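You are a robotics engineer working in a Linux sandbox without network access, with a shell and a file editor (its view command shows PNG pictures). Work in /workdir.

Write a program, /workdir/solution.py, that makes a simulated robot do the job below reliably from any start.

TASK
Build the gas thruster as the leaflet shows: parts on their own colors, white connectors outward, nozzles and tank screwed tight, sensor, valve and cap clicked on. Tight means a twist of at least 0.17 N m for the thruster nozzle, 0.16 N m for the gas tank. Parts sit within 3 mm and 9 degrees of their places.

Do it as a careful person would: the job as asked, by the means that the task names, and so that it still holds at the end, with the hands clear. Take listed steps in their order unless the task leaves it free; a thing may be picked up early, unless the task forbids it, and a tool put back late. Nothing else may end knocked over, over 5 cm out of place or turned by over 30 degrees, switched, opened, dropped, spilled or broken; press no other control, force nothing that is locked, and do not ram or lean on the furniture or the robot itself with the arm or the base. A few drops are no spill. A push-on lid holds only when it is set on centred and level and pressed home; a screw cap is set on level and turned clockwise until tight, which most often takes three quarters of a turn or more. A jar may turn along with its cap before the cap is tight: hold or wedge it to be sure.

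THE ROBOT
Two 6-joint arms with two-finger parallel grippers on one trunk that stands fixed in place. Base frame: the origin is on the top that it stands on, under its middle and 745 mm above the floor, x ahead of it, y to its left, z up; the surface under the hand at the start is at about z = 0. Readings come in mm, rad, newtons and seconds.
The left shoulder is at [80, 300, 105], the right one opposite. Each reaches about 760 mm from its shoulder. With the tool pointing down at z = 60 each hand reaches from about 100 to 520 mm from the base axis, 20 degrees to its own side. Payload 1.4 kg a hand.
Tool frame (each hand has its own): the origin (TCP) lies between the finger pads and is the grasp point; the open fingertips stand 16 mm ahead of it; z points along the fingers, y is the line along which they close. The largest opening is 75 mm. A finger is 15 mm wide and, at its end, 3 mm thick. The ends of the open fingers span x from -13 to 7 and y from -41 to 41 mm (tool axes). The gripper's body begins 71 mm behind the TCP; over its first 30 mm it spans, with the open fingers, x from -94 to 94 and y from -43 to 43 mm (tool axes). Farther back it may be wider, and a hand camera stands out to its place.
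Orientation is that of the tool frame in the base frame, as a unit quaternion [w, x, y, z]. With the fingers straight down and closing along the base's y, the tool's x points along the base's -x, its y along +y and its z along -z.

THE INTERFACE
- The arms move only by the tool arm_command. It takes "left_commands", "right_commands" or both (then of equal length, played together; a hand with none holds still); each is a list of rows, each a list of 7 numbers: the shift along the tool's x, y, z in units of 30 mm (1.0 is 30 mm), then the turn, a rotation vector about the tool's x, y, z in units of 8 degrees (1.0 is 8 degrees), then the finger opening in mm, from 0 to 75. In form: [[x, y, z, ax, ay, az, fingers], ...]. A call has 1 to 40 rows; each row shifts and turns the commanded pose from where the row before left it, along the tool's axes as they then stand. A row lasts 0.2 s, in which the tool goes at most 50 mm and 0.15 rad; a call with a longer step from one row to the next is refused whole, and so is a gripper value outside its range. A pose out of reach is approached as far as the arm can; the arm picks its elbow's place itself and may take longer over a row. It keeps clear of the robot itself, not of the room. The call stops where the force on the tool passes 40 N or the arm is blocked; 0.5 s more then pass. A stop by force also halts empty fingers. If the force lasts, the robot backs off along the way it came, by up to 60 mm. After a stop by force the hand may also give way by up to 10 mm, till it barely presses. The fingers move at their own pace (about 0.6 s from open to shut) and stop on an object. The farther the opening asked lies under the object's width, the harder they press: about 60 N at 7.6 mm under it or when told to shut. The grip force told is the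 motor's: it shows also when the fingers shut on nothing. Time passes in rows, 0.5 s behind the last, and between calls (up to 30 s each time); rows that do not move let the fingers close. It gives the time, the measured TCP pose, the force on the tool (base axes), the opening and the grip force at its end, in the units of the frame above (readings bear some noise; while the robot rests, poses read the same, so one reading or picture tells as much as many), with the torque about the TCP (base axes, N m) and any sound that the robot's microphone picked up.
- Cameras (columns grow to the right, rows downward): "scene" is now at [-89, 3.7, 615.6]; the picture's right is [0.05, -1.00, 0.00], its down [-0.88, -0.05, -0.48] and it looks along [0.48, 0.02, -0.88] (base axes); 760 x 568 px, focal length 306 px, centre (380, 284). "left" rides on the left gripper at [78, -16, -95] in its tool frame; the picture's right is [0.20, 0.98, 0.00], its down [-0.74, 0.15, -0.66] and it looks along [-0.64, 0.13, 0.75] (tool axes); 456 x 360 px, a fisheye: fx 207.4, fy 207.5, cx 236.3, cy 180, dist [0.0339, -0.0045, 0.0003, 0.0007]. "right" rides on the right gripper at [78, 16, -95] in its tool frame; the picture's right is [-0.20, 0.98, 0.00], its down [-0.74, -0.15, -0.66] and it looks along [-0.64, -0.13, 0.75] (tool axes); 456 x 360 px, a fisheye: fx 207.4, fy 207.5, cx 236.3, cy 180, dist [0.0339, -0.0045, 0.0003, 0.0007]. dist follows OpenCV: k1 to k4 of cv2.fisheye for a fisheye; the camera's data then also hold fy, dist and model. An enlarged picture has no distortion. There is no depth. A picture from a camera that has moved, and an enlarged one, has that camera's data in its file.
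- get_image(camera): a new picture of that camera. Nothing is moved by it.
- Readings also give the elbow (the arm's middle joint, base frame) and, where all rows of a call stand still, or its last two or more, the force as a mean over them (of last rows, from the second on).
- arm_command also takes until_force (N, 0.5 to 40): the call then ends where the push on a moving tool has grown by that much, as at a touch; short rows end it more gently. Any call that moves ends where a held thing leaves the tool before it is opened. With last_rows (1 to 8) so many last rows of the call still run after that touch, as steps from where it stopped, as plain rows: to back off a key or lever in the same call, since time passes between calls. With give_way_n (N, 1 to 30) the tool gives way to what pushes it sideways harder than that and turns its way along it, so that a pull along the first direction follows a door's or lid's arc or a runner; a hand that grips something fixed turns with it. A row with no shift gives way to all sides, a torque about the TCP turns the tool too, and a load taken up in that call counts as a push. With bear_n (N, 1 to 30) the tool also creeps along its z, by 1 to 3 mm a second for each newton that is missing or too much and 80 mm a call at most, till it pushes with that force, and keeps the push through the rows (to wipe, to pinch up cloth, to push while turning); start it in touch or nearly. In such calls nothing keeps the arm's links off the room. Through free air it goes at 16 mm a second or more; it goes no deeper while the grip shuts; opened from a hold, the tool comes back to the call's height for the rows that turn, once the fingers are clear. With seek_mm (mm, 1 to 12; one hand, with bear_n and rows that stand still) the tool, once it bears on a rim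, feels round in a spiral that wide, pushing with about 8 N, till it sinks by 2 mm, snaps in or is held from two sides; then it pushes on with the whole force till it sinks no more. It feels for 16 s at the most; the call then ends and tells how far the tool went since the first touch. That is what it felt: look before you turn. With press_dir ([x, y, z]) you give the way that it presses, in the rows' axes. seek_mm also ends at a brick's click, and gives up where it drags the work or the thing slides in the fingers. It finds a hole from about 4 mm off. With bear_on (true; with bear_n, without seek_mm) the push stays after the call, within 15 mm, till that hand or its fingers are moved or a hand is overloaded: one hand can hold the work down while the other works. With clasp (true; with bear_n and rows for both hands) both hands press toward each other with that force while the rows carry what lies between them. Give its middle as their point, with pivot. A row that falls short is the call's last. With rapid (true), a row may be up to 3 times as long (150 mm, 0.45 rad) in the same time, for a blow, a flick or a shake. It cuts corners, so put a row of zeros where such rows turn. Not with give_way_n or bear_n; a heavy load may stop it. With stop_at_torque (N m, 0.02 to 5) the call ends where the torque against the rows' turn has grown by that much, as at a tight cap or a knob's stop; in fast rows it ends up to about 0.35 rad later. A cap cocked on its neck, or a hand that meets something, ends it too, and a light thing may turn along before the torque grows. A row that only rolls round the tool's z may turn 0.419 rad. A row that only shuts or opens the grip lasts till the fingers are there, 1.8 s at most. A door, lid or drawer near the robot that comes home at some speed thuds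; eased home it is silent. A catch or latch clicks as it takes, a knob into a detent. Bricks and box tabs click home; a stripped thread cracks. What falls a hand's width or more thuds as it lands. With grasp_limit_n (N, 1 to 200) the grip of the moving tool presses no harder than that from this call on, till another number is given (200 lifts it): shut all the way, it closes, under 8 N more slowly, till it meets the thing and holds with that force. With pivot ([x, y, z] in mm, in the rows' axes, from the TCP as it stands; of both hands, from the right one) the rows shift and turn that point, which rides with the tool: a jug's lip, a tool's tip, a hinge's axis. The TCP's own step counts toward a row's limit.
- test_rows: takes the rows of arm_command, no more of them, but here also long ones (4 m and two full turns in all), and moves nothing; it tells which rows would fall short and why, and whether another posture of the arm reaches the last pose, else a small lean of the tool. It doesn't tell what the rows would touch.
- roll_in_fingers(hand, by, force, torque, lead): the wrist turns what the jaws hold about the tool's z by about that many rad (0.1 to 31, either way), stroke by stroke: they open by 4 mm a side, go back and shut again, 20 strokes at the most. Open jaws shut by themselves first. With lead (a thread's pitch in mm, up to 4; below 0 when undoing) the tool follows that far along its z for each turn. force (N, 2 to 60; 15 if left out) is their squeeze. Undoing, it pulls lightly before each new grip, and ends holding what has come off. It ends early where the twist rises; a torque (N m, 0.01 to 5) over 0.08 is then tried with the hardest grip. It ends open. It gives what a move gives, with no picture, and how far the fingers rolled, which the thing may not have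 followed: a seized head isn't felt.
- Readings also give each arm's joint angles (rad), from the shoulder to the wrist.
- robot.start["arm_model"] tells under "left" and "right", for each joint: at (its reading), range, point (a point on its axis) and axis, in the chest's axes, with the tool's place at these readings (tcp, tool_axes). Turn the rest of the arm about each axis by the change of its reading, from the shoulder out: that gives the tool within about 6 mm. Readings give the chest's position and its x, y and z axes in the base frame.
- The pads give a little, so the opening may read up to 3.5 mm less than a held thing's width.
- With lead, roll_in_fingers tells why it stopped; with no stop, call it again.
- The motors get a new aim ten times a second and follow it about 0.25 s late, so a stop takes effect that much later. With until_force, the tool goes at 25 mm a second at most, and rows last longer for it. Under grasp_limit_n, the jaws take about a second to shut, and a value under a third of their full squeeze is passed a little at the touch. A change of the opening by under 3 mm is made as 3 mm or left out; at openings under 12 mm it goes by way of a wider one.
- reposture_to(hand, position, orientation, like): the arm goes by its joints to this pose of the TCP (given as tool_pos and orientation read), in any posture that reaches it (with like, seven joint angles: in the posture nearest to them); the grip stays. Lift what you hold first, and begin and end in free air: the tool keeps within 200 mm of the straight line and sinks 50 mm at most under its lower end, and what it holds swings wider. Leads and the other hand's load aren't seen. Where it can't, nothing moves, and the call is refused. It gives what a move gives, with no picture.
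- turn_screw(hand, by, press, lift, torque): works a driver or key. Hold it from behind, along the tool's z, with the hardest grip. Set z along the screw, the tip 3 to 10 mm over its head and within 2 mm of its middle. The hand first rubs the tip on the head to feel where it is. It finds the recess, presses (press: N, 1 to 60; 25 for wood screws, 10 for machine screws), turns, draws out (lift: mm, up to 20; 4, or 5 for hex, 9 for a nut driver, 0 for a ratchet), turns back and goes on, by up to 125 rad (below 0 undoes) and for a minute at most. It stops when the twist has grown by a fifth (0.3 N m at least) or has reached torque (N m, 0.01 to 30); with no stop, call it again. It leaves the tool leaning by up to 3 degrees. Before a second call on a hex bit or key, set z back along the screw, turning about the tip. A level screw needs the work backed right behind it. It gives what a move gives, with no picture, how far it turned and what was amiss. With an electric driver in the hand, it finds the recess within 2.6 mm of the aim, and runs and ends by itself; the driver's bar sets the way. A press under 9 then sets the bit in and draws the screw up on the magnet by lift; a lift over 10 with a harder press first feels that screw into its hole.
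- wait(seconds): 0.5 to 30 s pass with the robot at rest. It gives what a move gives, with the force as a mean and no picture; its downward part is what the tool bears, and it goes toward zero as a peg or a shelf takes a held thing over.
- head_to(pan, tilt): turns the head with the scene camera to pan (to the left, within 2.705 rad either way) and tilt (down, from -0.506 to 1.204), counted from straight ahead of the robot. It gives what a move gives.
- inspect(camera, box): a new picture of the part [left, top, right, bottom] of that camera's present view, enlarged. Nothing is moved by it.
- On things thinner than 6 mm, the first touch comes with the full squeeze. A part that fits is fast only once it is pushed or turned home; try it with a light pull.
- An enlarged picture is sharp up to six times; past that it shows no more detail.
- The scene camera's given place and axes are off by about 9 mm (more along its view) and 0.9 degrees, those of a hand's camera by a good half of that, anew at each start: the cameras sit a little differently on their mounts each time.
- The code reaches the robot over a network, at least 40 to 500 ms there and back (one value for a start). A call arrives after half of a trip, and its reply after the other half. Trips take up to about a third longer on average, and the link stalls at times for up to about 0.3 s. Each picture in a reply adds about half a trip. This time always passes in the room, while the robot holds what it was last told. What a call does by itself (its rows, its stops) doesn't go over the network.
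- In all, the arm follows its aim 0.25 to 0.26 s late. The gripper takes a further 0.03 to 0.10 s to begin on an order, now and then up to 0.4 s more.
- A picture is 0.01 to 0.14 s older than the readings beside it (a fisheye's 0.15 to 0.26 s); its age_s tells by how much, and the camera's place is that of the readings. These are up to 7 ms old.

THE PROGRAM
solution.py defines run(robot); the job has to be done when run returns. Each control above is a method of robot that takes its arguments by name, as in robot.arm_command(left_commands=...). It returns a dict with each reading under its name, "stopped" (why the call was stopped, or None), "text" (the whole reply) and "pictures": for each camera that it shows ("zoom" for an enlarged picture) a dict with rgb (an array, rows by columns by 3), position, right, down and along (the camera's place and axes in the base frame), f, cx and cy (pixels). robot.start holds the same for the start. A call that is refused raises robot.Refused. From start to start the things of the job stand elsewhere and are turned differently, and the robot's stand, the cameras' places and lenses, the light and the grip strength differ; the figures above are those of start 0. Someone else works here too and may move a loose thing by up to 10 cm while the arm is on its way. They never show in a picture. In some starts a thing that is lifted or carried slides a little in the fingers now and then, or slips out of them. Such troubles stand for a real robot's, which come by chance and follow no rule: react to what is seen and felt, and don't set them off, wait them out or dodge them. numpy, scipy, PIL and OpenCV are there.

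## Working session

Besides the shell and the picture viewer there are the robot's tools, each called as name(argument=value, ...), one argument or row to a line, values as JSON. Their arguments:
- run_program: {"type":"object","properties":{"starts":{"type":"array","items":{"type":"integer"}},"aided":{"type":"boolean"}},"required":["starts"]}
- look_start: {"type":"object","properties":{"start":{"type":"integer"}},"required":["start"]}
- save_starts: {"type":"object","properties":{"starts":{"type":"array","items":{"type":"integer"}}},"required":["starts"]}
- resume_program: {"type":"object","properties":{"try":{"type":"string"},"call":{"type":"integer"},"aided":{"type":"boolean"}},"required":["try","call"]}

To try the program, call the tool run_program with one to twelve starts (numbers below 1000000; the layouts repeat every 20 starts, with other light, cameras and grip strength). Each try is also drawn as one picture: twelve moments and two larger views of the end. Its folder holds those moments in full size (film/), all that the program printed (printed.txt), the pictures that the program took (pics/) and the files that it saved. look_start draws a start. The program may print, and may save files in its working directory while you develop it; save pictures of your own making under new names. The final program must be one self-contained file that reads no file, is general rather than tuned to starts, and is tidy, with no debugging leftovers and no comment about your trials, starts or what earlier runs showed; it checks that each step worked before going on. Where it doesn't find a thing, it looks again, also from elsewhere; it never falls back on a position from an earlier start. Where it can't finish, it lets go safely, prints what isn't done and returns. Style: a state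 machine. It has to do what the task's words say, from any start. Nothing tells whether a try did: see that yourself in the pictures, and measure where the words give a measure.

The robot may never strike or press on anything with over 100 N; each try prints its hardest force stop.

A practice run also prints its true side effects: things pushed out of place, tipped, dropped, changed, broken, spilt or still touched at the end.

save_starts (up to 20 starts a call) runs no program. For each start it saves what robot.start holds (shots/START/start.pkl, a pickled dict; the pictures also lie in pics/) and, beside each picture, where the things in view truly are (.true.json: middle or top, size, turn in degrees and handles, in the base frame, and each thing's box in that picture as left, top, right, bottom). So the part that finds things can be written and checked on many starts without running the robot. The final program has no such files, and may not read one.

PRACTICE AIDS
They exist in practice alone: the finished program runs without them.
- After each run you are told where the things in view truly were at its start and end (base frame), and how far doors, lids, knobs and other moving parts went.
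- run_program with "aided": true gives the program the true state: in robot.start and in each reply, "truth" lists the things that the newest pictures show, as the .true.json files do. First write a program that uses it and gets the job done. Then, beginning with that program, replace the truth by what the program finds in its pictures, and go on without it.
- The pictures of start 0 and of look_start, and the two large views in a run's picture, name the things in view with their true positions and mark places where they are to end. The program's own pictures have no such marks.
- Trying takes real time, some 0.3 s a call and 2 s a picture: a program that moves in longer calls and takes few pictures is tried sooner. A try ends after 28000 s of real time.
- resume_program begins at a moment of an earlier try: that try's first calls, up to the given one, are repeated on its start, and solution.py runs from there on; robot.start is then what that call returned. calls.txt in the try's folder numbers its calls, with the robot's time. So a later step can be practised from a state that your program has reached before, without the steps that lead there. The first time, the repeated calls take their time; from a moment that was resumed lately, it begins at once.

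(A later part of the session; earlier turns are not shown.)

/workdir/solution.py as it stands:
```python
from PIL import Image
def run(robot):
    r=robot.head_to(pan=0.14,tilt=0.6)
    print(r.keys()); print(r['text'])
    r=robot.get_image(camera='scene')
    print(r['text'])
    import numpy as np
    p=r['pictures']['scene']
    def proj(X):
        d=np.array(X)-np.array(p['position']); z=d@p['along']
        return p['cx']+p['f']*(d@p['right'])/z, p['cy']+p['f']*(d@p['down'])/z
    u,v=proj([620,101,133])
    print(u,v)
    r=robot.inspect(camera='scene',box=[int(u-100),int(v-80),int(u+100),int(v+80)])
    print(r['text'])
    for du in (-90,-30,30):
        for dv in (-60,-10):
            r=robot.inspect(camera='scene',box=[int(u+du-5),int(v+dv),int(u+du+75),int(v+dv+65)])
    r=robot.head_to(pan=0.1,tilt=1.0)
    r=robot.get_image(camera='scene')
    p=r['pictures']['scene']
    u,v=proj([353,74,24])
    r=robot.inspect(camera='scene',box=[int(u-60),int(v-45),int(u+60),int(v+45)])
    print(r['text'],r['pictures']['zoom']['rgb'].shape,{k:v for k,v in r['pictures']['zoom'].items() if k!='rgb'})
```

View /workdir/pics/leaf.png

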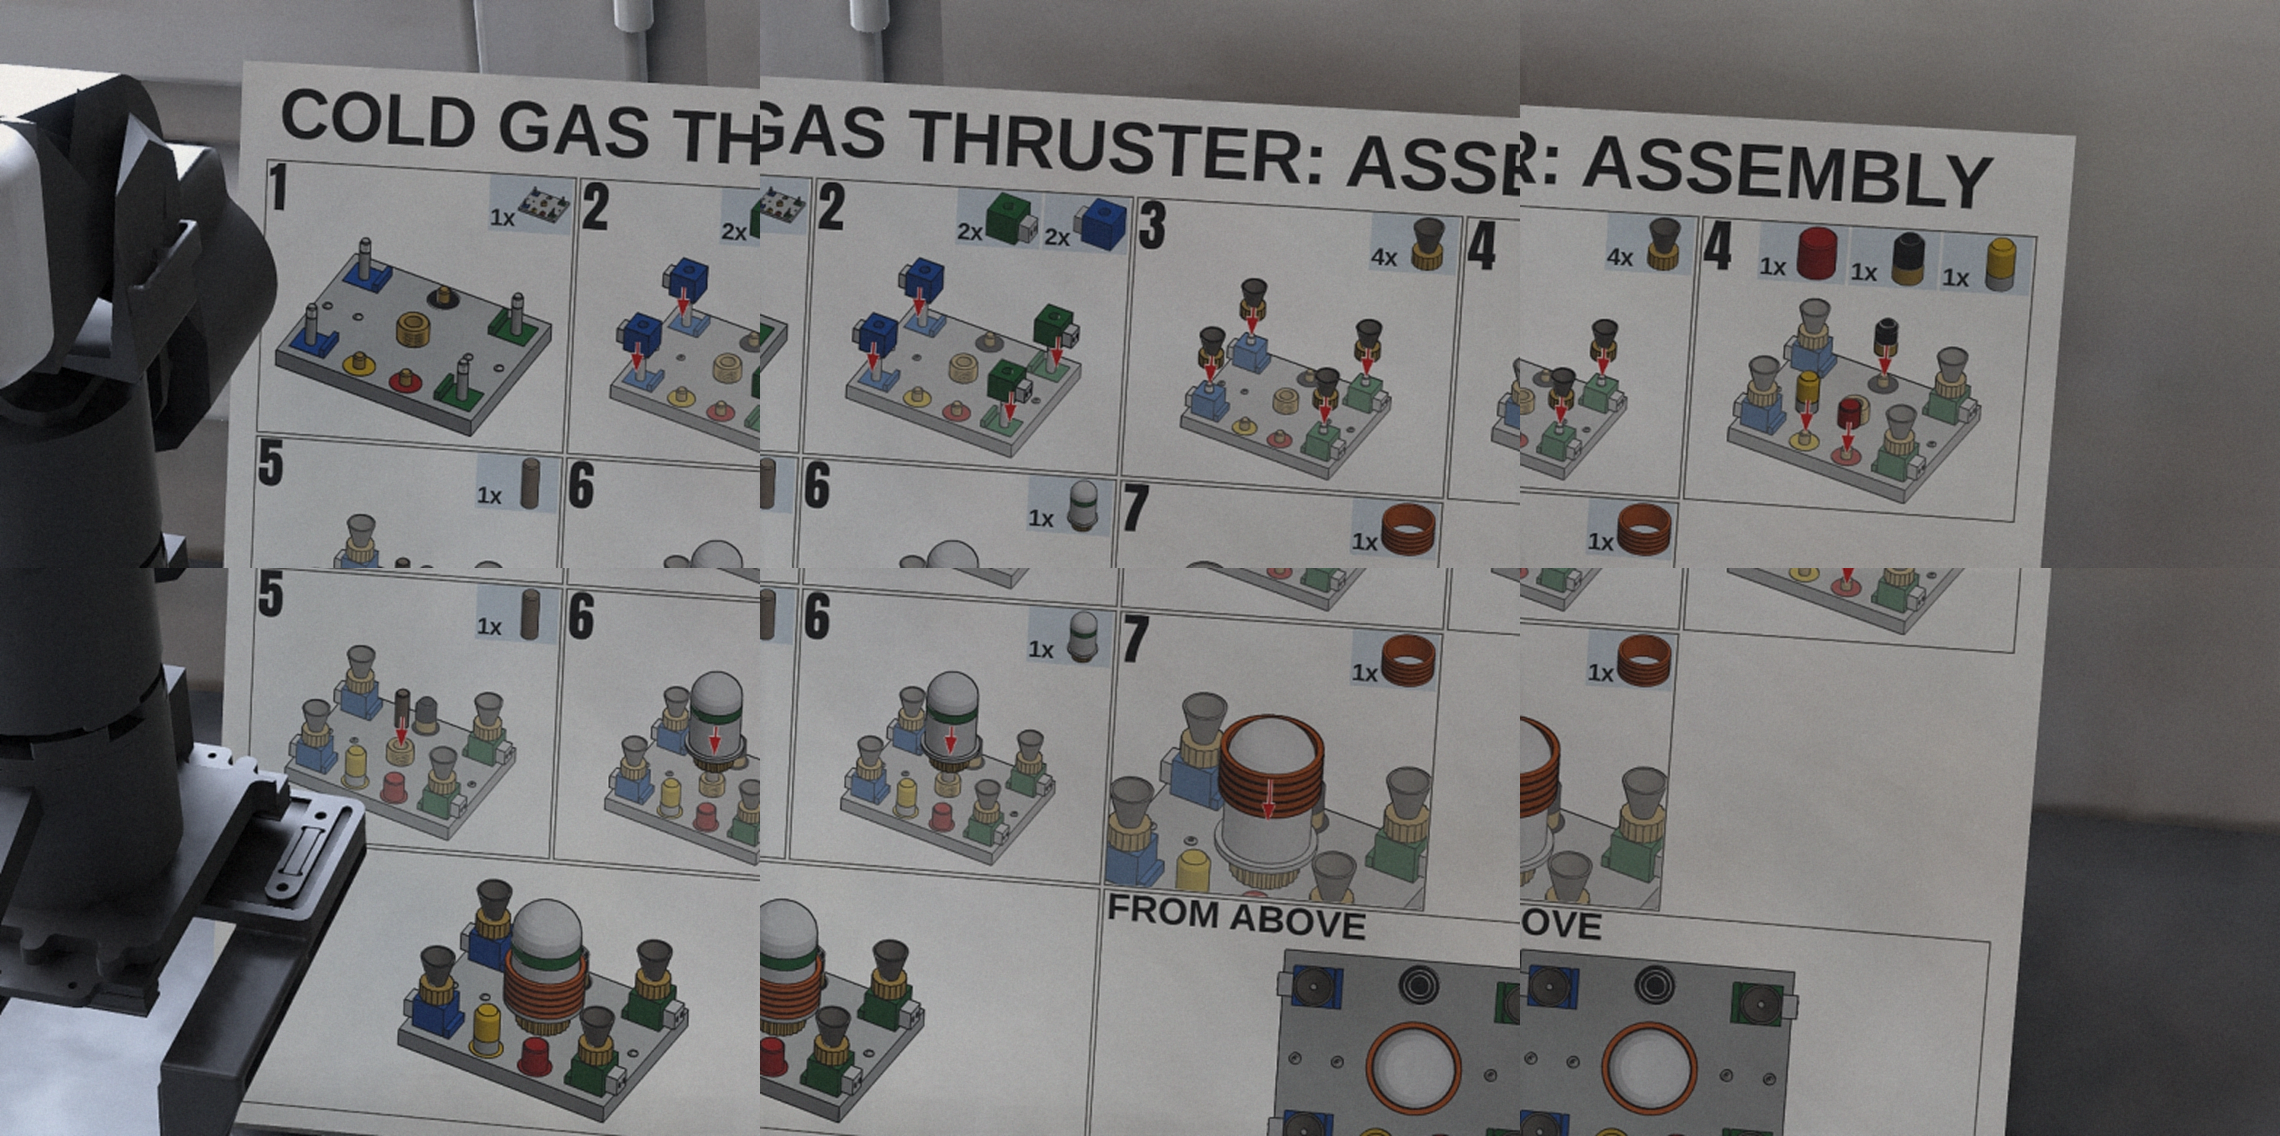

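View /workdir/pics/lay0.png

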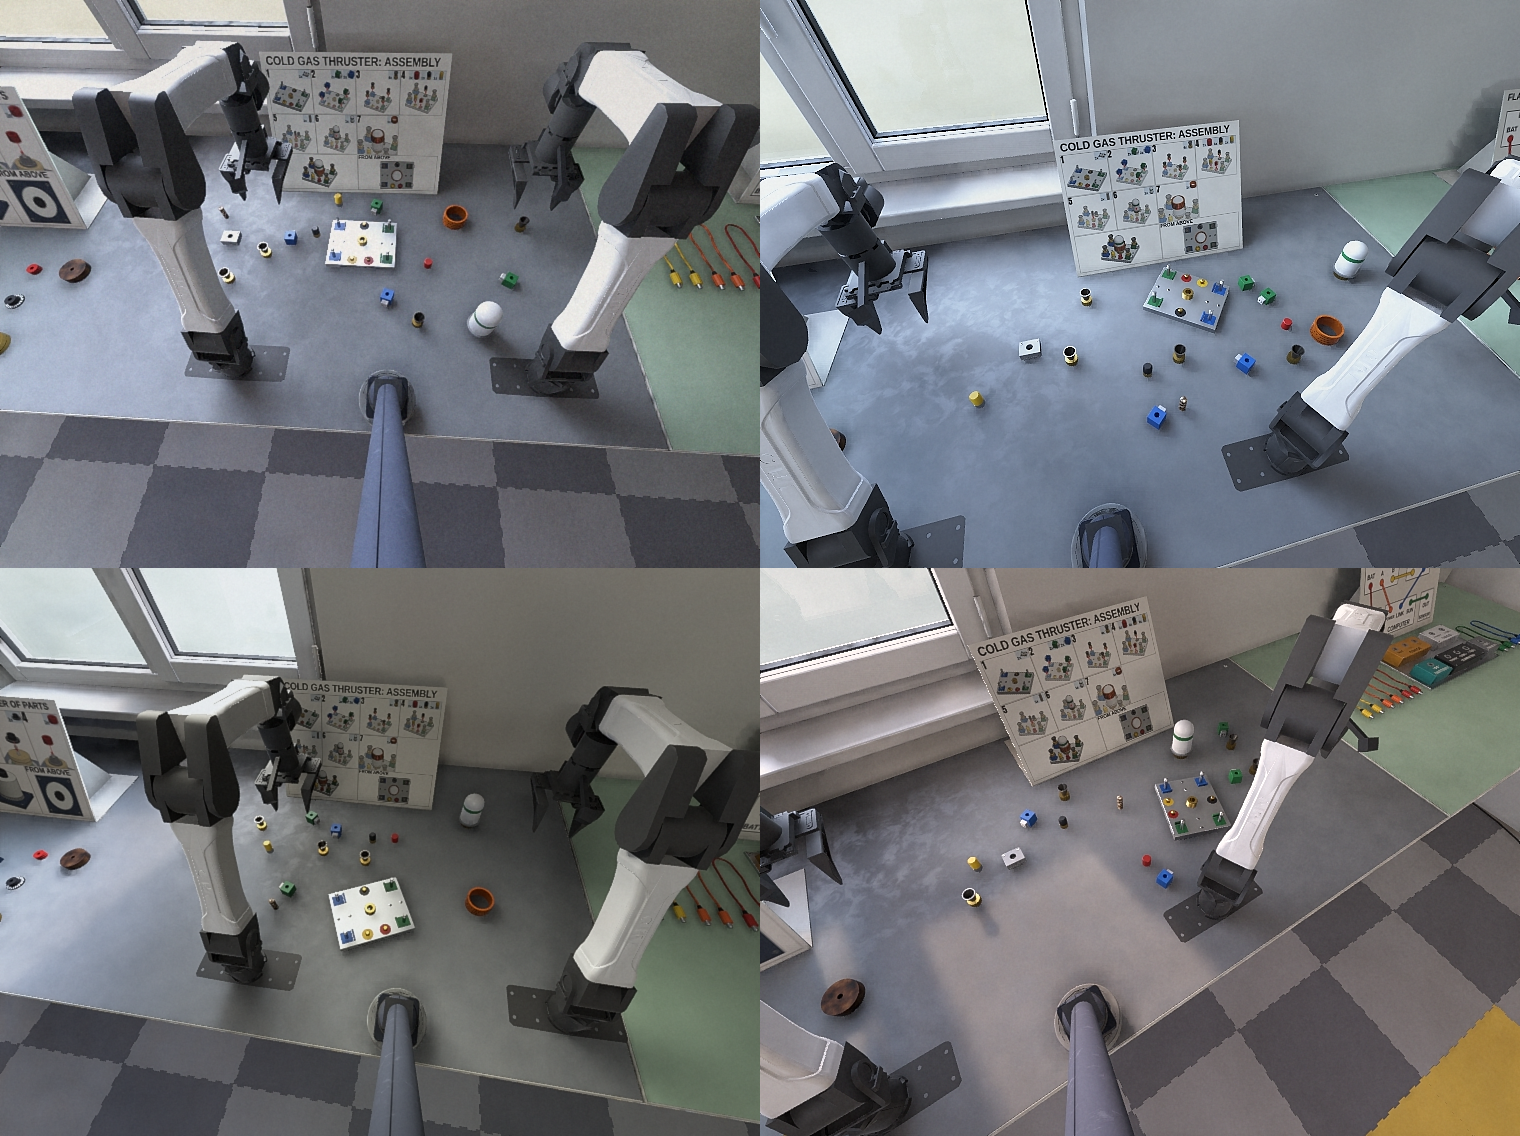

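View /workdir/pics/lay8.png

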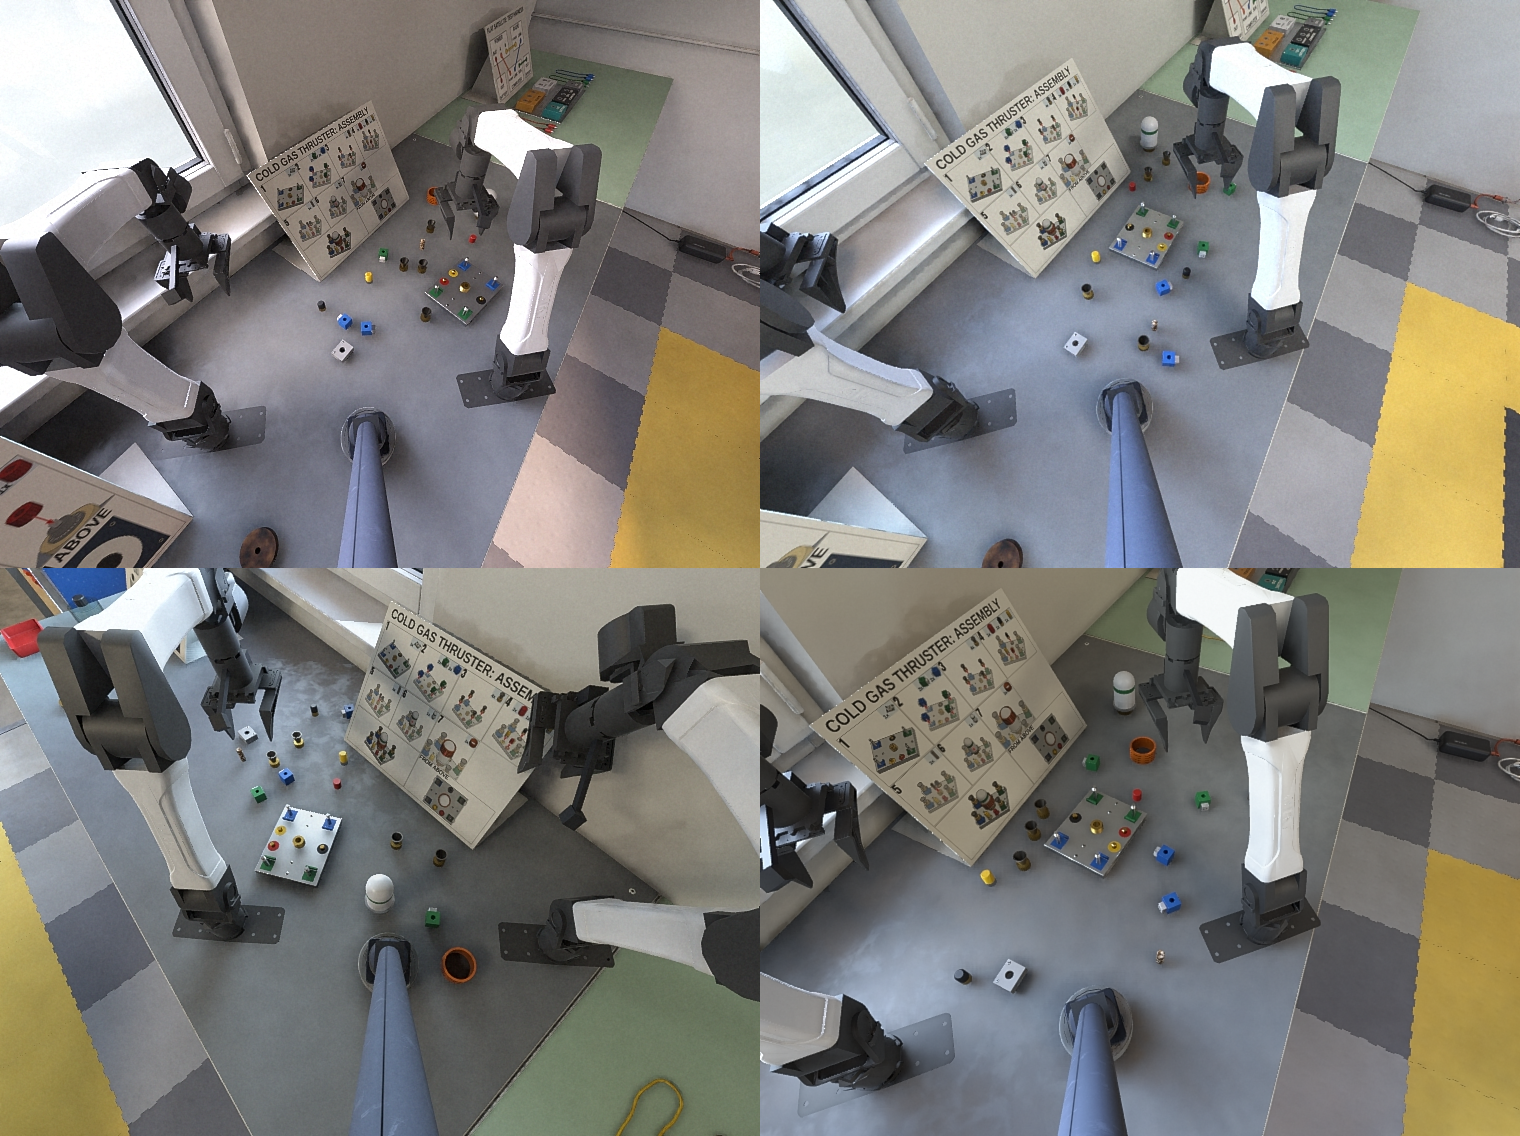

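```bash
cd /workdir; python3 - <<'E'
import json,pickle,numpy as np,cv2
W=np.full((4*400,5*400,3),255,np.uint8)
col={'blue valve coil':(255,0,0),'green valve coil':(0,160,0),'bronze filter':(30,80,140),'heater collar':(0,120,255),'thruster nozzle':(90,90,90),'gas tank':(200,0,200),'pressure sensor':(0,220,220),'relief valve':(0,0,0),'fill port cap':(0,0,255)}
for s in range(20):
    T={}
    for c in ('scene','left','right'):
        for t in json.load(open(f'shots/{s}/pics/000_{c}.true.json'))['things']:
            T[(t['name'],tuple(t['centre']))]=t
    im=np.full((400,400,3),255,np.uint8)
    def P(x,y): return (int(200-y*0.27),int(320-x*0.27))
    cv2.rectangle(im,(0,0),(399,399),(0,0,0))
    for sy in (300,-300):
        cv2.circle(im,P(60,sy),8,(0,0,0),2)
        cv2.circle(im,P(60,sy),int(520*.27),(200,200,200),1)
    p=pickle.load(open(f'shots/{s}/start.pkl','rb'))
    for h in('left','right'):
        cv2.drawMarker(im,P(*p[h+'_tool_pos'][:2]),(0,0,0),cv2.MARKER_CROSS,10)
    out=[]
    for t in T.values():
        x,y,_=t['centre']
        if t['name'] in col:
            cv2.circle(im,P(x,y),int(t['size'][0]*.27/2)+1,col[t['name']],-1)
            out.append((round(np.hypot(x-60,y-300)),round(np.hypot(x-60,y+300))))
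        else:
            a=np.radians(t['yaw']);R=np.array([[np.cos(a),-np.sin(a)],[np.sin(a),np.cos(a)]])
            c=np.array([[1,1],[1,-1],[-1,-1],[-1,1]])*np.array(t['size'][:2])/2@R.T+[x,y]
            cv2.polylines(im,[np.array([P(*q) for q in c])],True,(0,0,0))
            if t['name']=='thruster manifold': m=(round(np.hypot(x-60,y-300)),round(np.hypot(x-60,y+300)))
    cv2.putText(im,str(s),(5,25),0,0.8,(0,0,0),2)
    W[(s//5)*400:(s//5+1)*400,(s%5)*400:(s%5+1)*400]=im
    print(s,'man',m,len(out),'maxmin',max(min(o) for o in out),'minmin',min(min(o) for o in out),'L',p['left_tool_pos'],p['left_orientation'],'R',p['right_tool_pos'],p['right_orientation'],p['head pan, tilt'])
cv2.imwrite('pics/plan.png',W)
E
```

```text
0 man (370, 475) 14 maxmin 477 minmin 149 L [396.8, 297.1, 110.5] [-0.013, 0.0, 1.0, -0.001] R [397.4, -296.9, 118.9] [-0.018, 0.0, 1.0, 0.002] [0.052, 1.072]
1 man (651, 352) 14 maxmin 478 minmin 166 L [397.5, 296.5, 109.6] [-0.011, 0.0, 1.0, -0.004] R [187.5, -629.3, 116.8] [-0.001, 0.003, 1.0, -0.009] [-0.239, 0.843]
2 man (264, 405) 14 maxmin 468 minmin 128 L [396.7, 296.7, 109.2] [-0.013, 0.0, 1.0, -0.003] R [398.2, -296.9, 117.3] [-0.016, -0.002, 1.0, 0.001] [0.145, 0.953]
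3 man (737, 242) 13 maxmin 512 minmin 105 L [397.8, 296.6, 110.4] [-0.011, 0.0, 1.0, -0.003] R [187.3, -628.8, 117.8] [-0.002, 0.003, 1.0, -0.008] [-0.546, 1.004]
4 man (673, 223) 14 maxmin 656 minmin 177 L [387.0, 220.9, 129.6] [-0.014, 0.0, 1.0, 0.001] R [397.9, -297.1, 117.9] [-0.017, 0.001, 1.0, 0.002] [-0.23, 0.878]
5 man (494, 204) 14 maxmin 590 minmin 220 L [305.6, 297.4, 120.5] [-0.008, -0.001, 1.0, 0.0] R [398.1, -296.5, 124.6] [-0.015, 0.0, 1.0, 0.003] [-0.358, 1.1]
6 man (211, 441) 13 maxmin 437 minmin 120 L [397.1, 296.8, 108.3] [-0.012, 0.0, 1.0, -0.003] R [398.6, -296.9, 116.3] [-0.016, 0.001, 1.0, 0.002] [0.056, 0.922]
7 man (352, 613) 14 maxmin 481 minmin 202 L [398.5, 296.6, 111.5] [-0.01, 0.0, 1.0, -0.003] R [397.7, -296.5, 117.3] [-0.017, 0.0, 1.0, 0.003] [0.36, 1.018]
8 man (633, 242) 14 maxmin 607 minmin 223 L [305.4, 296.9, 126.3] [-0.01, 0.0, 1.0, -0.004] R [397.3, -297.0, 118.5] [-0.019, 0.001, 1.0, 0.002] [-0.161, 0.963]
9 man (552, 361) 14 maxmin 664 minmin 191 L [241.9, 464.1, 175.9] [0.005, -0.001, 1.0, 0.003] R [397.8, -296.8, 117.3] [-0.017, 0.001, 1.0, 0.002] [-0.251, 1.038]
10 man (198, 523) 14 maxmin 588 minmin 187 L [397.1, 296.9, 144.4] [-0.01, -0.001, 1.0, -0.003] R [302.7, -241.3, 181.7] [0.238, 0.001, 0.969, 0.064] [0.072, 1.082]
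11 man (480, 340) 14 maxmin 599 minmin 147 L [305.6, 297.1, 126.0] [-0.009, -0.001, 1.0, -0.003] R [397.8, -296.6, 117.3] [-0.017, 0.0, 1.0, 0.003] [-0.347, 1.026]
12 man (332, 488) 14 maxmin 513 minmin 159 L [393.0, 296.7, 111.7] [-0.019, -0.001, 1.0, -0.002] R [397.3, -297.0, 118.6] [-0.018, 0.001, 1.0, 0.002] [0.028, 1.021]
13 man (666, 429) 14 maxmin 733 minmin 238 L [305.4, 297.0, 126.0] [-0.01, 0.0, 1.0, -0.003] R [187.9, -628.9, 117.5] [0.0, 0.002, 1.0, -0.008] [-0.276, 0.934]
14 man (525, 325) 14 maxmin 546 minmin 140 L [305.6, 296.8, 125.8] [-0.01, 0.001, 1.0, -0.003] R [397.3, -296.6, 118.5] [-0.019, -0.001, 1.0, 0.003] [0.113, 1.101]
15 man (659, 237) 14 maxmin 608 minmin 209 L [305.5, 296.7, 129.5] [-0.01, 0.0, 1.0, -0.003] R [187.9, -629.7, 117.2] [0.0, 0.002, 1.0, -0.009] [-0.12, 0.897]
16 man (527, 373) 13 maxmin 574 minmin 157 L [300.6, 241.9, 112.7] [-0.005, 0.0, 1.0, -0.003] R [397.7, -296.9, 117.8] [-0.018, 0.001, 1.0, 0.001] [-0.363, 1.009]
17 man (571, 411) 14 maxmin 652 minmin 193 L [303.8, 297.0, 140.3] [-0.014, -0.001, 1.0, -0.002] R [395.3, -296.8, 119.4] [-0.023, 0.001, 1.0, 0.002] [-0.182, 0.916]
18 man (700, 438) 14 maxmin 670 minmin 268 L [308.5, 295.2, 118.5] [0.004, 0.001, 1.0, -0.004] R [395.0, -296.5, 120.4] [-0.024, 0.0, 1.0, 0.002] [-0.344, 0.967]
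19 man (724, 373) 13 maxmin 638 minmin 172 L [305.0, 296.9, 126.9] [-0.01, 0.001, 1.0, -0.003] R [397.6, -296.8, 118.1] [-0.018, 0.0, 1.0, 0.003] [-0.618, 0.916]
```

View /workdir/pics/plan.png

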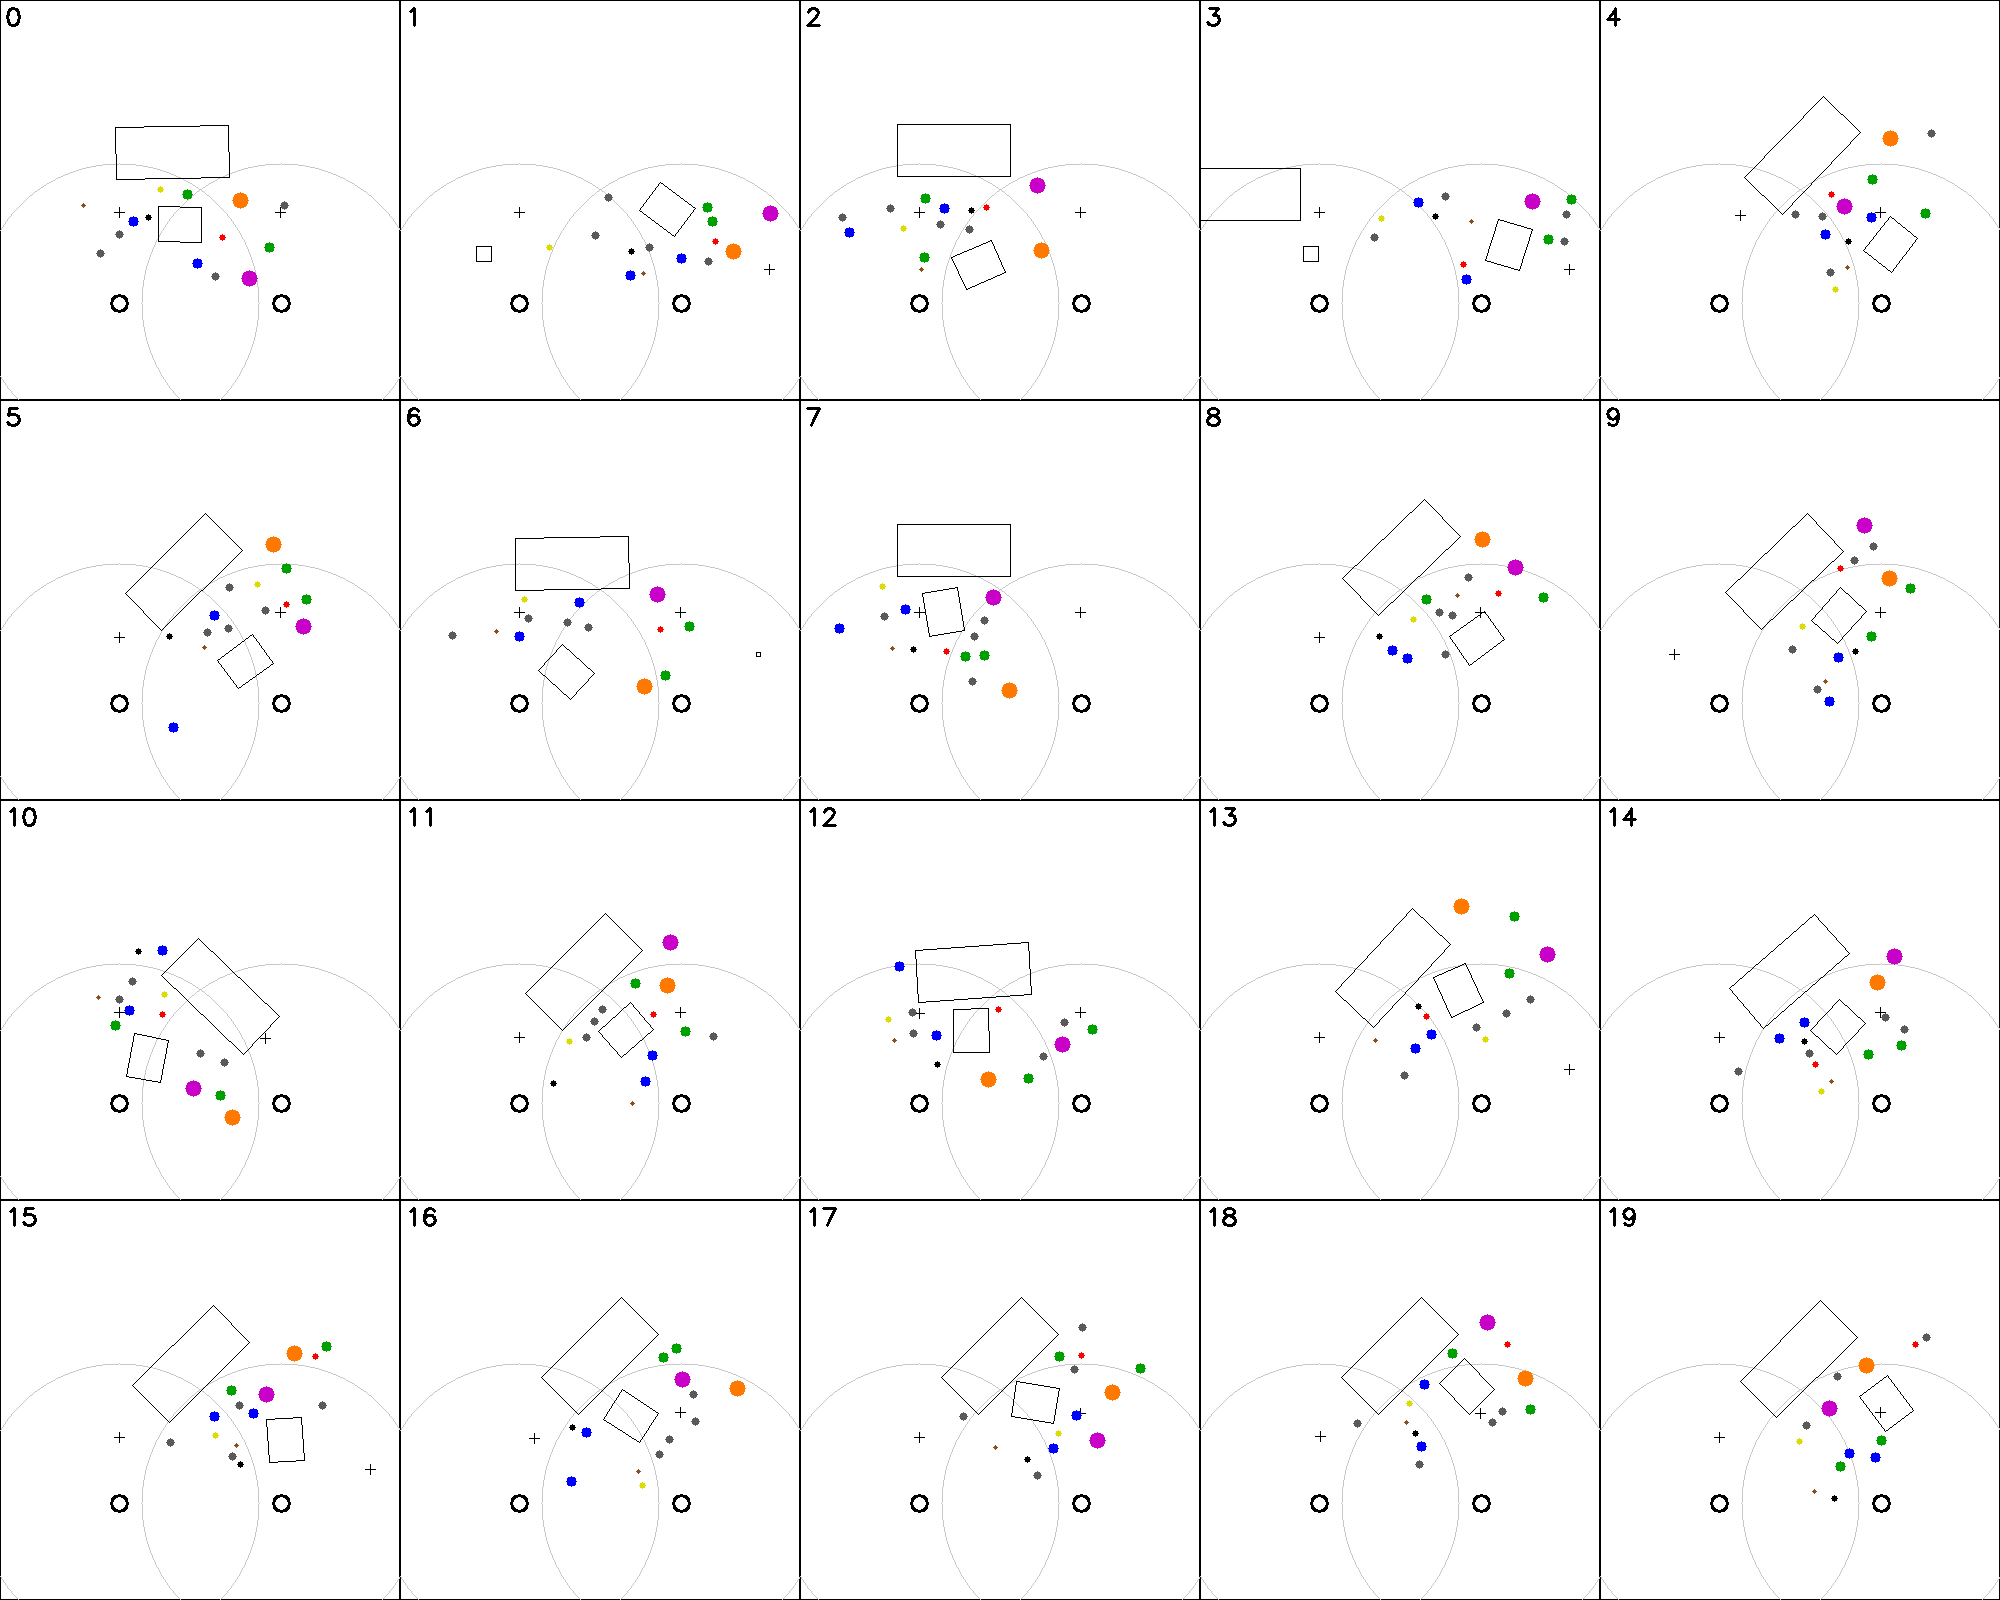

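View /workdir/pics/lay16.png

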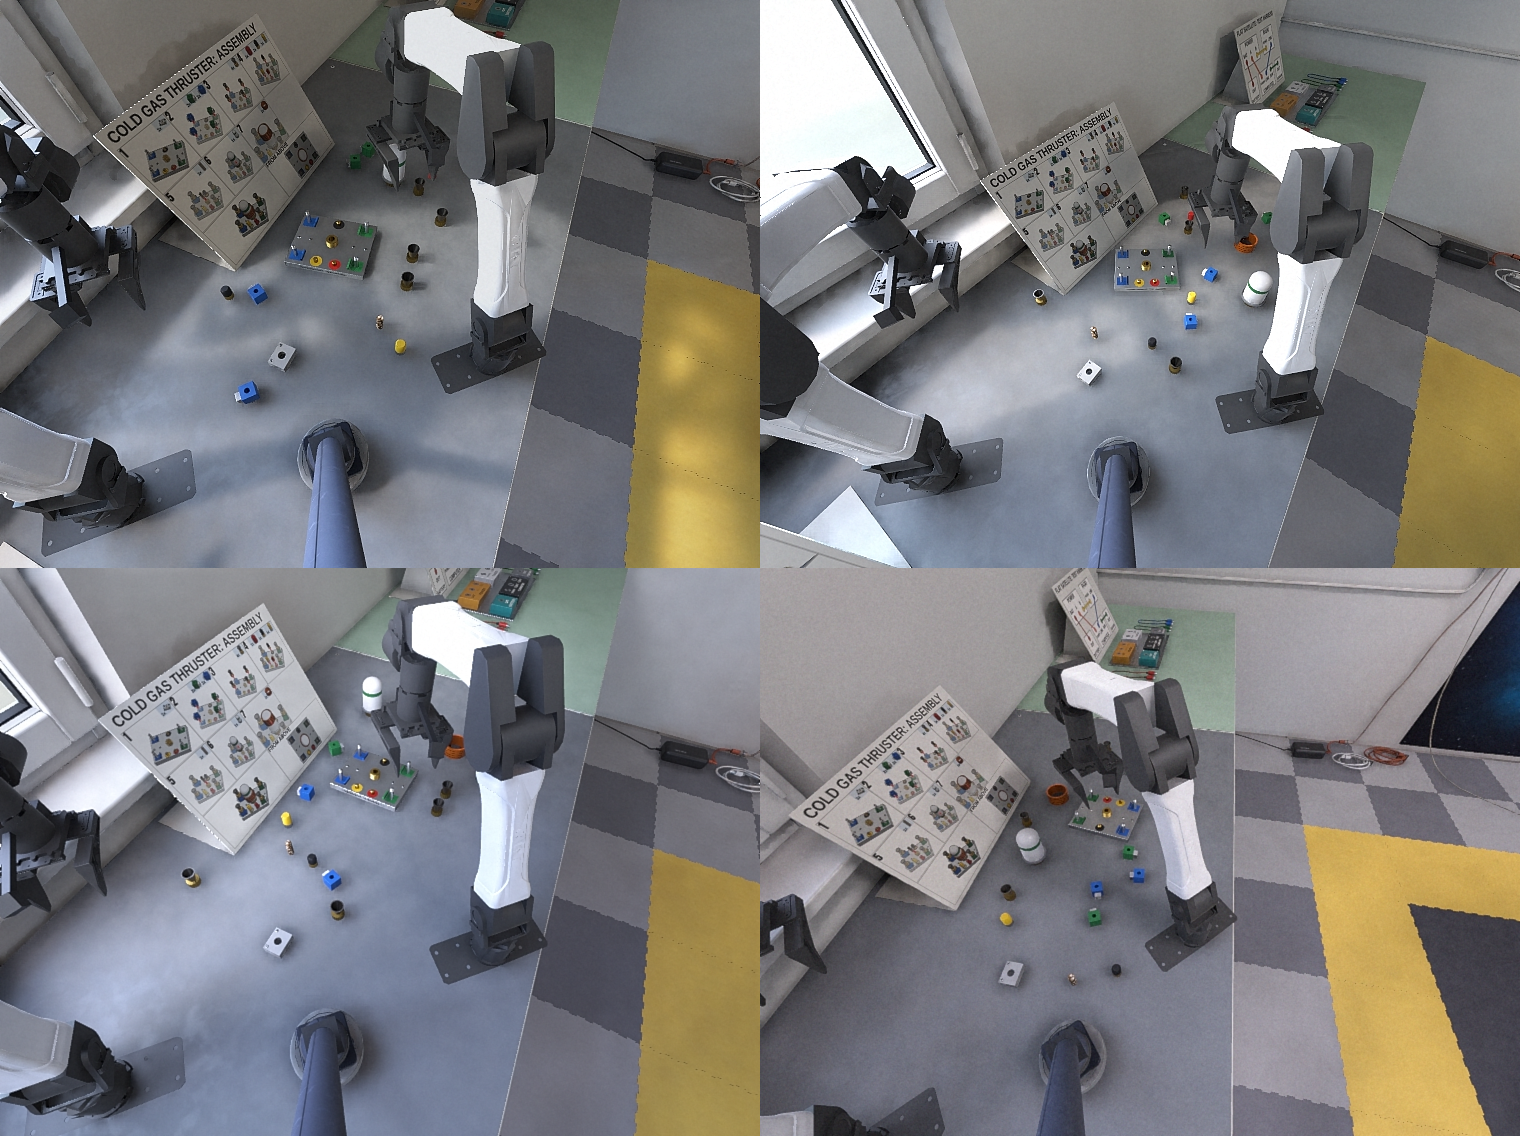

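```bash
mkdir -p /workdir/dev; cd /workdir; cat > dev/base.py <<'E'
import numpy as np, cv2, pickle, time
from scipy.spatial.transform import Rotation as Rot
np.set_printoptions(precision=2,suppress=True,linewidth=160)
def rotv(v): return cv2.Rodrigues(np.asarray(v,float))[0]
def vrot(R): return Rot.from_matrix(R).as_rotvec()
def pose(r,h):
    w,x,y,z=r[h+'_orientation']
    return np.array(r[h+'_tool_pos'],float),Rot.from_quat([x,y,z,w]).as_matrix()
def down(yaw=0.0):
    return rotv([0,0,yaw])@np.diag([-1.,1,-1])
def rows_to(p0,R0,p1,R1,g,step=25,astep=0.12,n=None):
    w=vrot(R0.T@R1)
    n=n or max(1,int(np.ceil(max(np.linalg.norm(p1-p0)/step,np.linalg.norm(w)/astep))))
    rows=[]
    for i in range(n):
        R=R0@rotv(w*i/n)
        rows.append([*(R.T@(p1-p0)/n/30),*(np.degrees(w/n)/8),g])
    return [[float(x) for x in r] for r in rows]
class B:
    def __init__(s,robot):
        s.robot=robot; s.r=robot.start; s.log=[]
    def call(s,name,**k):
        t=time.time()
        r=getattr(s.robot,name)(**k)
        if 'left_tool_pos' in r: s.r=r
        s.log.append((name,k,{a:b for a,b in r.items() if a!='pictures'},{c:{a:b for a,b in v.items() if a!='rgb'} for c,v in r.get('pictures',{}).items()}))
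        s.dt=time.time()-t
        return r
    def cmd(s,h,rows,**k): return s.call('arm_command',**{h+'_commands':rows},**k)
    def go(s,h,p,R,g,step=25,**k):
        p0,R0=pose(s.r,h)
        return s.cmd(h,rows_to(p0,R0,np.array(p,float),R,g,step),**k)
    def show(s,h,tag='',ref=None):
        p,R=pose(s.r,h)
        print(tag,'t',s.r['time_s'],'p',p,'rot',np.degrees(vrot(R@(down() if ref is None else ref).T)),'F',s.r[h+'_wrist_force'],'T',s.r[h+'_wrist_torque'],'gap',s.r[h+'_finger_gap'],s.r[h+'_grasp_force'],'q',s.r[h+'_joint angles'],s.r['stopped'],'dt %.2f'%s.dt)
    def save(s): pickle.dump(s.log,open('log.pkl','wb'))
E
cat > dev/e1.py <<'E'
def run(robot):
    b=B(robot); h='left'
    r=b.cmd(h,[[0,0,0,0,0,0,75]]); b.show(h,'still'); print(r['text'],list(r.get('pictures',{})))
    r=b.cmd(h,[[0,0,0,0,0,0,75]]); b.show(h,'still')
    for i in range(3):
        r=b.cmd(h,[[1,0,0,0,0,0,75]]); b.show(h,'x30')
    for i in range(8):
        r=b.cmd(h,[[0,-1/30,0,0,0,0,75]]); b.show(h,'y-1')
    for i in range(8):
        r=b.cmd(h,[[0,1/30,0,0,0,0,75]]); b.show(h,'y+1')
    for i in range(8):
        r=b.cmd(h,[[1/30,0,0,0,0,0,75]]); b.show(h,'x+1')
    for i in range(8):
        r=b.cmd(h,[[-1/30,0,0,0,0,0,75]]); b.show(h,'x-1')
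    for i in range(8):
        r=b.cmd(h,[[0,0,1/30,0,0,0,75]]); b.show(h,'z+1')
    for i in range(8):
        r=b.cmd(h,[[0,0,-1/30,0,0,0,75]]); b.show(h,'z-1')
    R=down(np.radians(-38))
    for i in range(3):
        r=b.go(h,[353,74,110],R,75); b.show(h,'go',R)
    r=b.call('get_image',camera=h); print(r['text'],r.keys(),b.dt)
    r=b.call('inspect',camera=h,box=[130,40,330,200]); print(r['text'],b.dt,r['pictures']['zoom']['rgb'].shape,{k:v for k,v in r['pictures']['zoom'].items() if k!='rgb'})
    r=b.call('inspect',camera=h,box=[0,0,456,360]); print(r['text'],b.dt,r['pictures']['zoom']['rgb'].shape,{k:v for k,v in r['pictures']['zoom'].items() if k!='rgb'})
    r=b.call('inspect',camera=h,box=[0,0,150,110]); print(r['text'],b.dt,r['pictures']['zoom']['rgb'].shape,{k:v for k,v in r['pictures']['zoom'].items() if k!='rgb'})
    r=b.cmd(h,[[0,0,0,0,0,0,0]]); b.show(h,'shut')
    r=b.call('inspect',camera=h,box=[190,100,300,190]); print(r['text'],b.dt,r['pictures']['zoom']['rgb'].shape,{k:v for k,v in r['pictures']['zoom'].items() if k!='rgb'})
    print(r.get('truth'))
    b.save()
E
cat dev/base.py dev/e1.py > solution.py
```

```text
(no output)
```

run_program(
  starts=[0],
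  aided=true,
)

```text
start 0: the program ran to its end; ended at 49 s after 62 calls; force stops 0; side effects: none; picture: runs/003_start0/film.png
truly, at the start (base frame, mm): thruster manifold middle [353.0, 74.0, 24.0], turned -91.0 degrees; blue valve coil middle [364.0, 248.0, 12.0], turned 1.0 degrees; blue valve coil middle [210.0, 10.0, 12.0], turned 163.0 degrees; green valve coil middle [465.0, 48.0, 12.0], turned 161.0 degrees; green valve coil middle [270.0, -259.0, 12.0], turned 58.0 degrees; bronze filter middle [425.0, 430.0, 18.0], turned -13.0 degrees; heater collar middle [441.0, -151.0, 14.0], turned -121.0 degrees; thruster nozzle middle [317.0, 300.0, 17.0], turned -169.0 degrees; thruster nozzle middle [245.0, 369.0, 17.0], turned 15.0 degrees; thruster nozzle middle [160.0, -58.0, 17.0], turned -139.0 degrees; thruster nozzle middle [424.0, -313.0, 17.0], turned -108.0 degrees; gas tank middle [155.0, -185.0, 49.0], turned 10.0 degrees; pressure sensor middle [482.0, 146.0, 17.0], turned 150.0 degrees; relief valve middle [380.0, 190.0, 14.0], turned -137.0 degrees; fill port cap middle [304.0, -82.0, 10.0], turned -146.0 degrees; leaflet middle [620.0, 101.0, 133.0], turned -89.0 degrees
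truly, at the end (base frame, mm): thruster manifold middle [353.0, 74.0, 24.0], turned -91.0 degrees; blue valve coil middle [364.0, 248.0, 12.0], turned 1.0 degrees; blue valve coil middle [210.0, 10.0, 12.0], turned 163.0 degrees; green valve coil middle [465.0, 48.0, 12.0], turned 161.0 degrees; green valve coil middle [270.0, -259.0, 12.0], turned 58.0 degrees; heater collar middle [441.0, -151.0, 14.0], turned -121.0 degrees; thruster nozzle middle [317.0, 300.0, 17.0], turned -169.0 degrees; thruster nozzle middle [160.0, -58.0, 17.0], turned -139.0 degrees; thruster nozzle middle [424.0, -313.0, 17.0], turned -108.0 degrees; gas tank middle [155.0, -185.0, 49.0], turned 10.0 degrees; pressure sensor middle [482.0, 146.0, 17.0], turned 150.0 degrees; relief valve middle [380.0, 190.0, 14.0], turned -137.0 degrees; fill port cap middle [304.0, -82.0, 10.0], turned -146.0 degrees; leaflet middle [620.0, 101.0, 133.0], turned -89.0 degrees; yellow plug middle [293.0, -638.0, 7.0], turned -90.0 degrees
its own 0.8903031349182129 (456, 456, 3) {'position': array([281.2, 108.3, 203.1]), 'right': array([ 0.44,  0.9 , -0.  ]), 'down': array([ 0.68, -0.33,  0.65]), 'along': array([ 0.58, -0.29, -0.76]), 'f': 801.4, 'cx': 190.3, 'cy': 374.8, 'age_s': 0.222}
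[{'name': 'thruster manifold', 'centre': [353.0, 74.0, 24.0], 'size': [160.0, 130.0, 47.0], 'yaw': -91.0, 'tilt': 0, 'foot_top_z': [0.0, 47.0]}, {'name': 'blue valve coil', 'centre': [364.0, 248.0, 12.0], 'size': [33.0, 24.0, 24.0], 'yaw': 1.0, 'tilt': 0, 'foot_top_z': [0.0, 24.0]}, {'name': 'blue valve coil', 'centre': [210.0, 10.0, 12.0], 'size': [33.0, 24.0, 24.0], 'yaw': 163.0, 'tilt': 0, 'foot_top_z': [0.0, 24.0]}, {'name': 'green valve coil', 'centre': [465.0, 48.0, 12.0], 'size': [33.0, 24.0, 24.0], 'yaw': 161.0, 'tilt': 0, 'foot_top_z': [0.0, 24.0]}, {'name': 'green valve coil', 'centre': [270.0, -259.0, 12.0], 'size': [33.0, 24.0, 24.0], 'yaw': 58.0, 'tilt': 0, 'foot_top_z': [0.0, 24.0]}, {'name': 'bronze filter', 'centre': [425.0, 430.0, 18.0], 'size': [12.0, 12.0, 36.0], 'yaw': -13.0, 'tilt': 0, 'foot_top_z': [0.0, 36.0]}, {'name': 'heater collar', 'centre': [441.0, -151.0, 14.0], 'size': [56.0, 56.0, 28.0], 'yaw': -121.0, 'tilt': 0, 'foot_top_z': [0.0, 28.0]}, {'name': 'thruster nozzle', 'centre': [317.0, 300.0, 17.0], 'size': [24.0, 24.0, 34.0], 'yaw': -169.0, 'tilt': 0, 'foot_top_z': [0.0, 34.0]}, {'name': 'thruster nozzle', 'centre': [245.0, 369.0, 17.0], 'size': [24.0, 24.0, 34.0], 'yaw': 15.0, 'tilt': 0, 'foot_top_z': [0.0, 34.0]}, {'name': 'thruster nozzle', 'centre': [160.0, -58.0, 17.0], 'size': [24.0, 24.0, 34.0], 'yaw': -139.0, 'tilt': 0, 'foot_top_z': [0.0, 34.0]}, {'name': 'thruster nozzle', 'centre': [424.0, -313.0, 17.0], 'size': [24.0, 24.0, 34.0], 'yaw': -108.0, 'tilt': 0, 'foot_top_z': [0.0, 34.0]}, {'name': 'gas tank', 'centre': [155.0, -185.0, 49.0], 'size': [56.0, 56.0, 98.0], 'yaw': 10.0, 'tilt': 0, 'foot_top_z': [0.0, 98.0]}, {'name': 'pressure sensor', 'centre': [482.0, 146.0, 17.0], 'size': [18.0, 18.0, 33.0], 'yaw': 150.0, 'tilt': 0,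 'foot_top_z': [0.0, 33.0]}, {'name': 'relief valve', 'centre': [380.0, 190.0, 14.0], 'size': [18.0, 18.0, 28.0], 'yaw': -137.0, 'tilt': 0, 'foot_top_z': [0.0, 28.0]}, {'name': 'fill port cap', 'centre': [304.0, -82.0, 10.0], 'size': [18.0, 18.0, 19.0], 'yaw': -146.0, 'tilt': 0, 'foot_top_z': [0.0, 19.0]}, {'name': 'leaflet', 'centre': [620.0, 101.0, 133.0], 'size': [420.0, 193.0, 265.0], 'yaw': -89.0, 'tilt': 0, 'foot_top_z': [0.0, 265.0]}]
```

```bash
cd /workdir; ls runs; ls runs/*/ | tail -20; ls $(ls -d runs/*/ | tail -1)pics
```

```text
002_start0
003_start0
runs/002_start0/:
calls.txt
film
film.png
pics
printed.txt
solution.py

runs/003_start0/:
calls.txt
film
film.png
log.pkl
pics
printed.txt
solution.py
000_left.json
000_left.png
000_right.json
000_right.png
000_scene.json
000_scene.png
065_left.json
065_left.png
066_zoom.json
066_zoom.png
067_zoom.json
067_zoom.png
068_zoom.json
068_zoom.png
070_zoom.json
070_zoom.png
```

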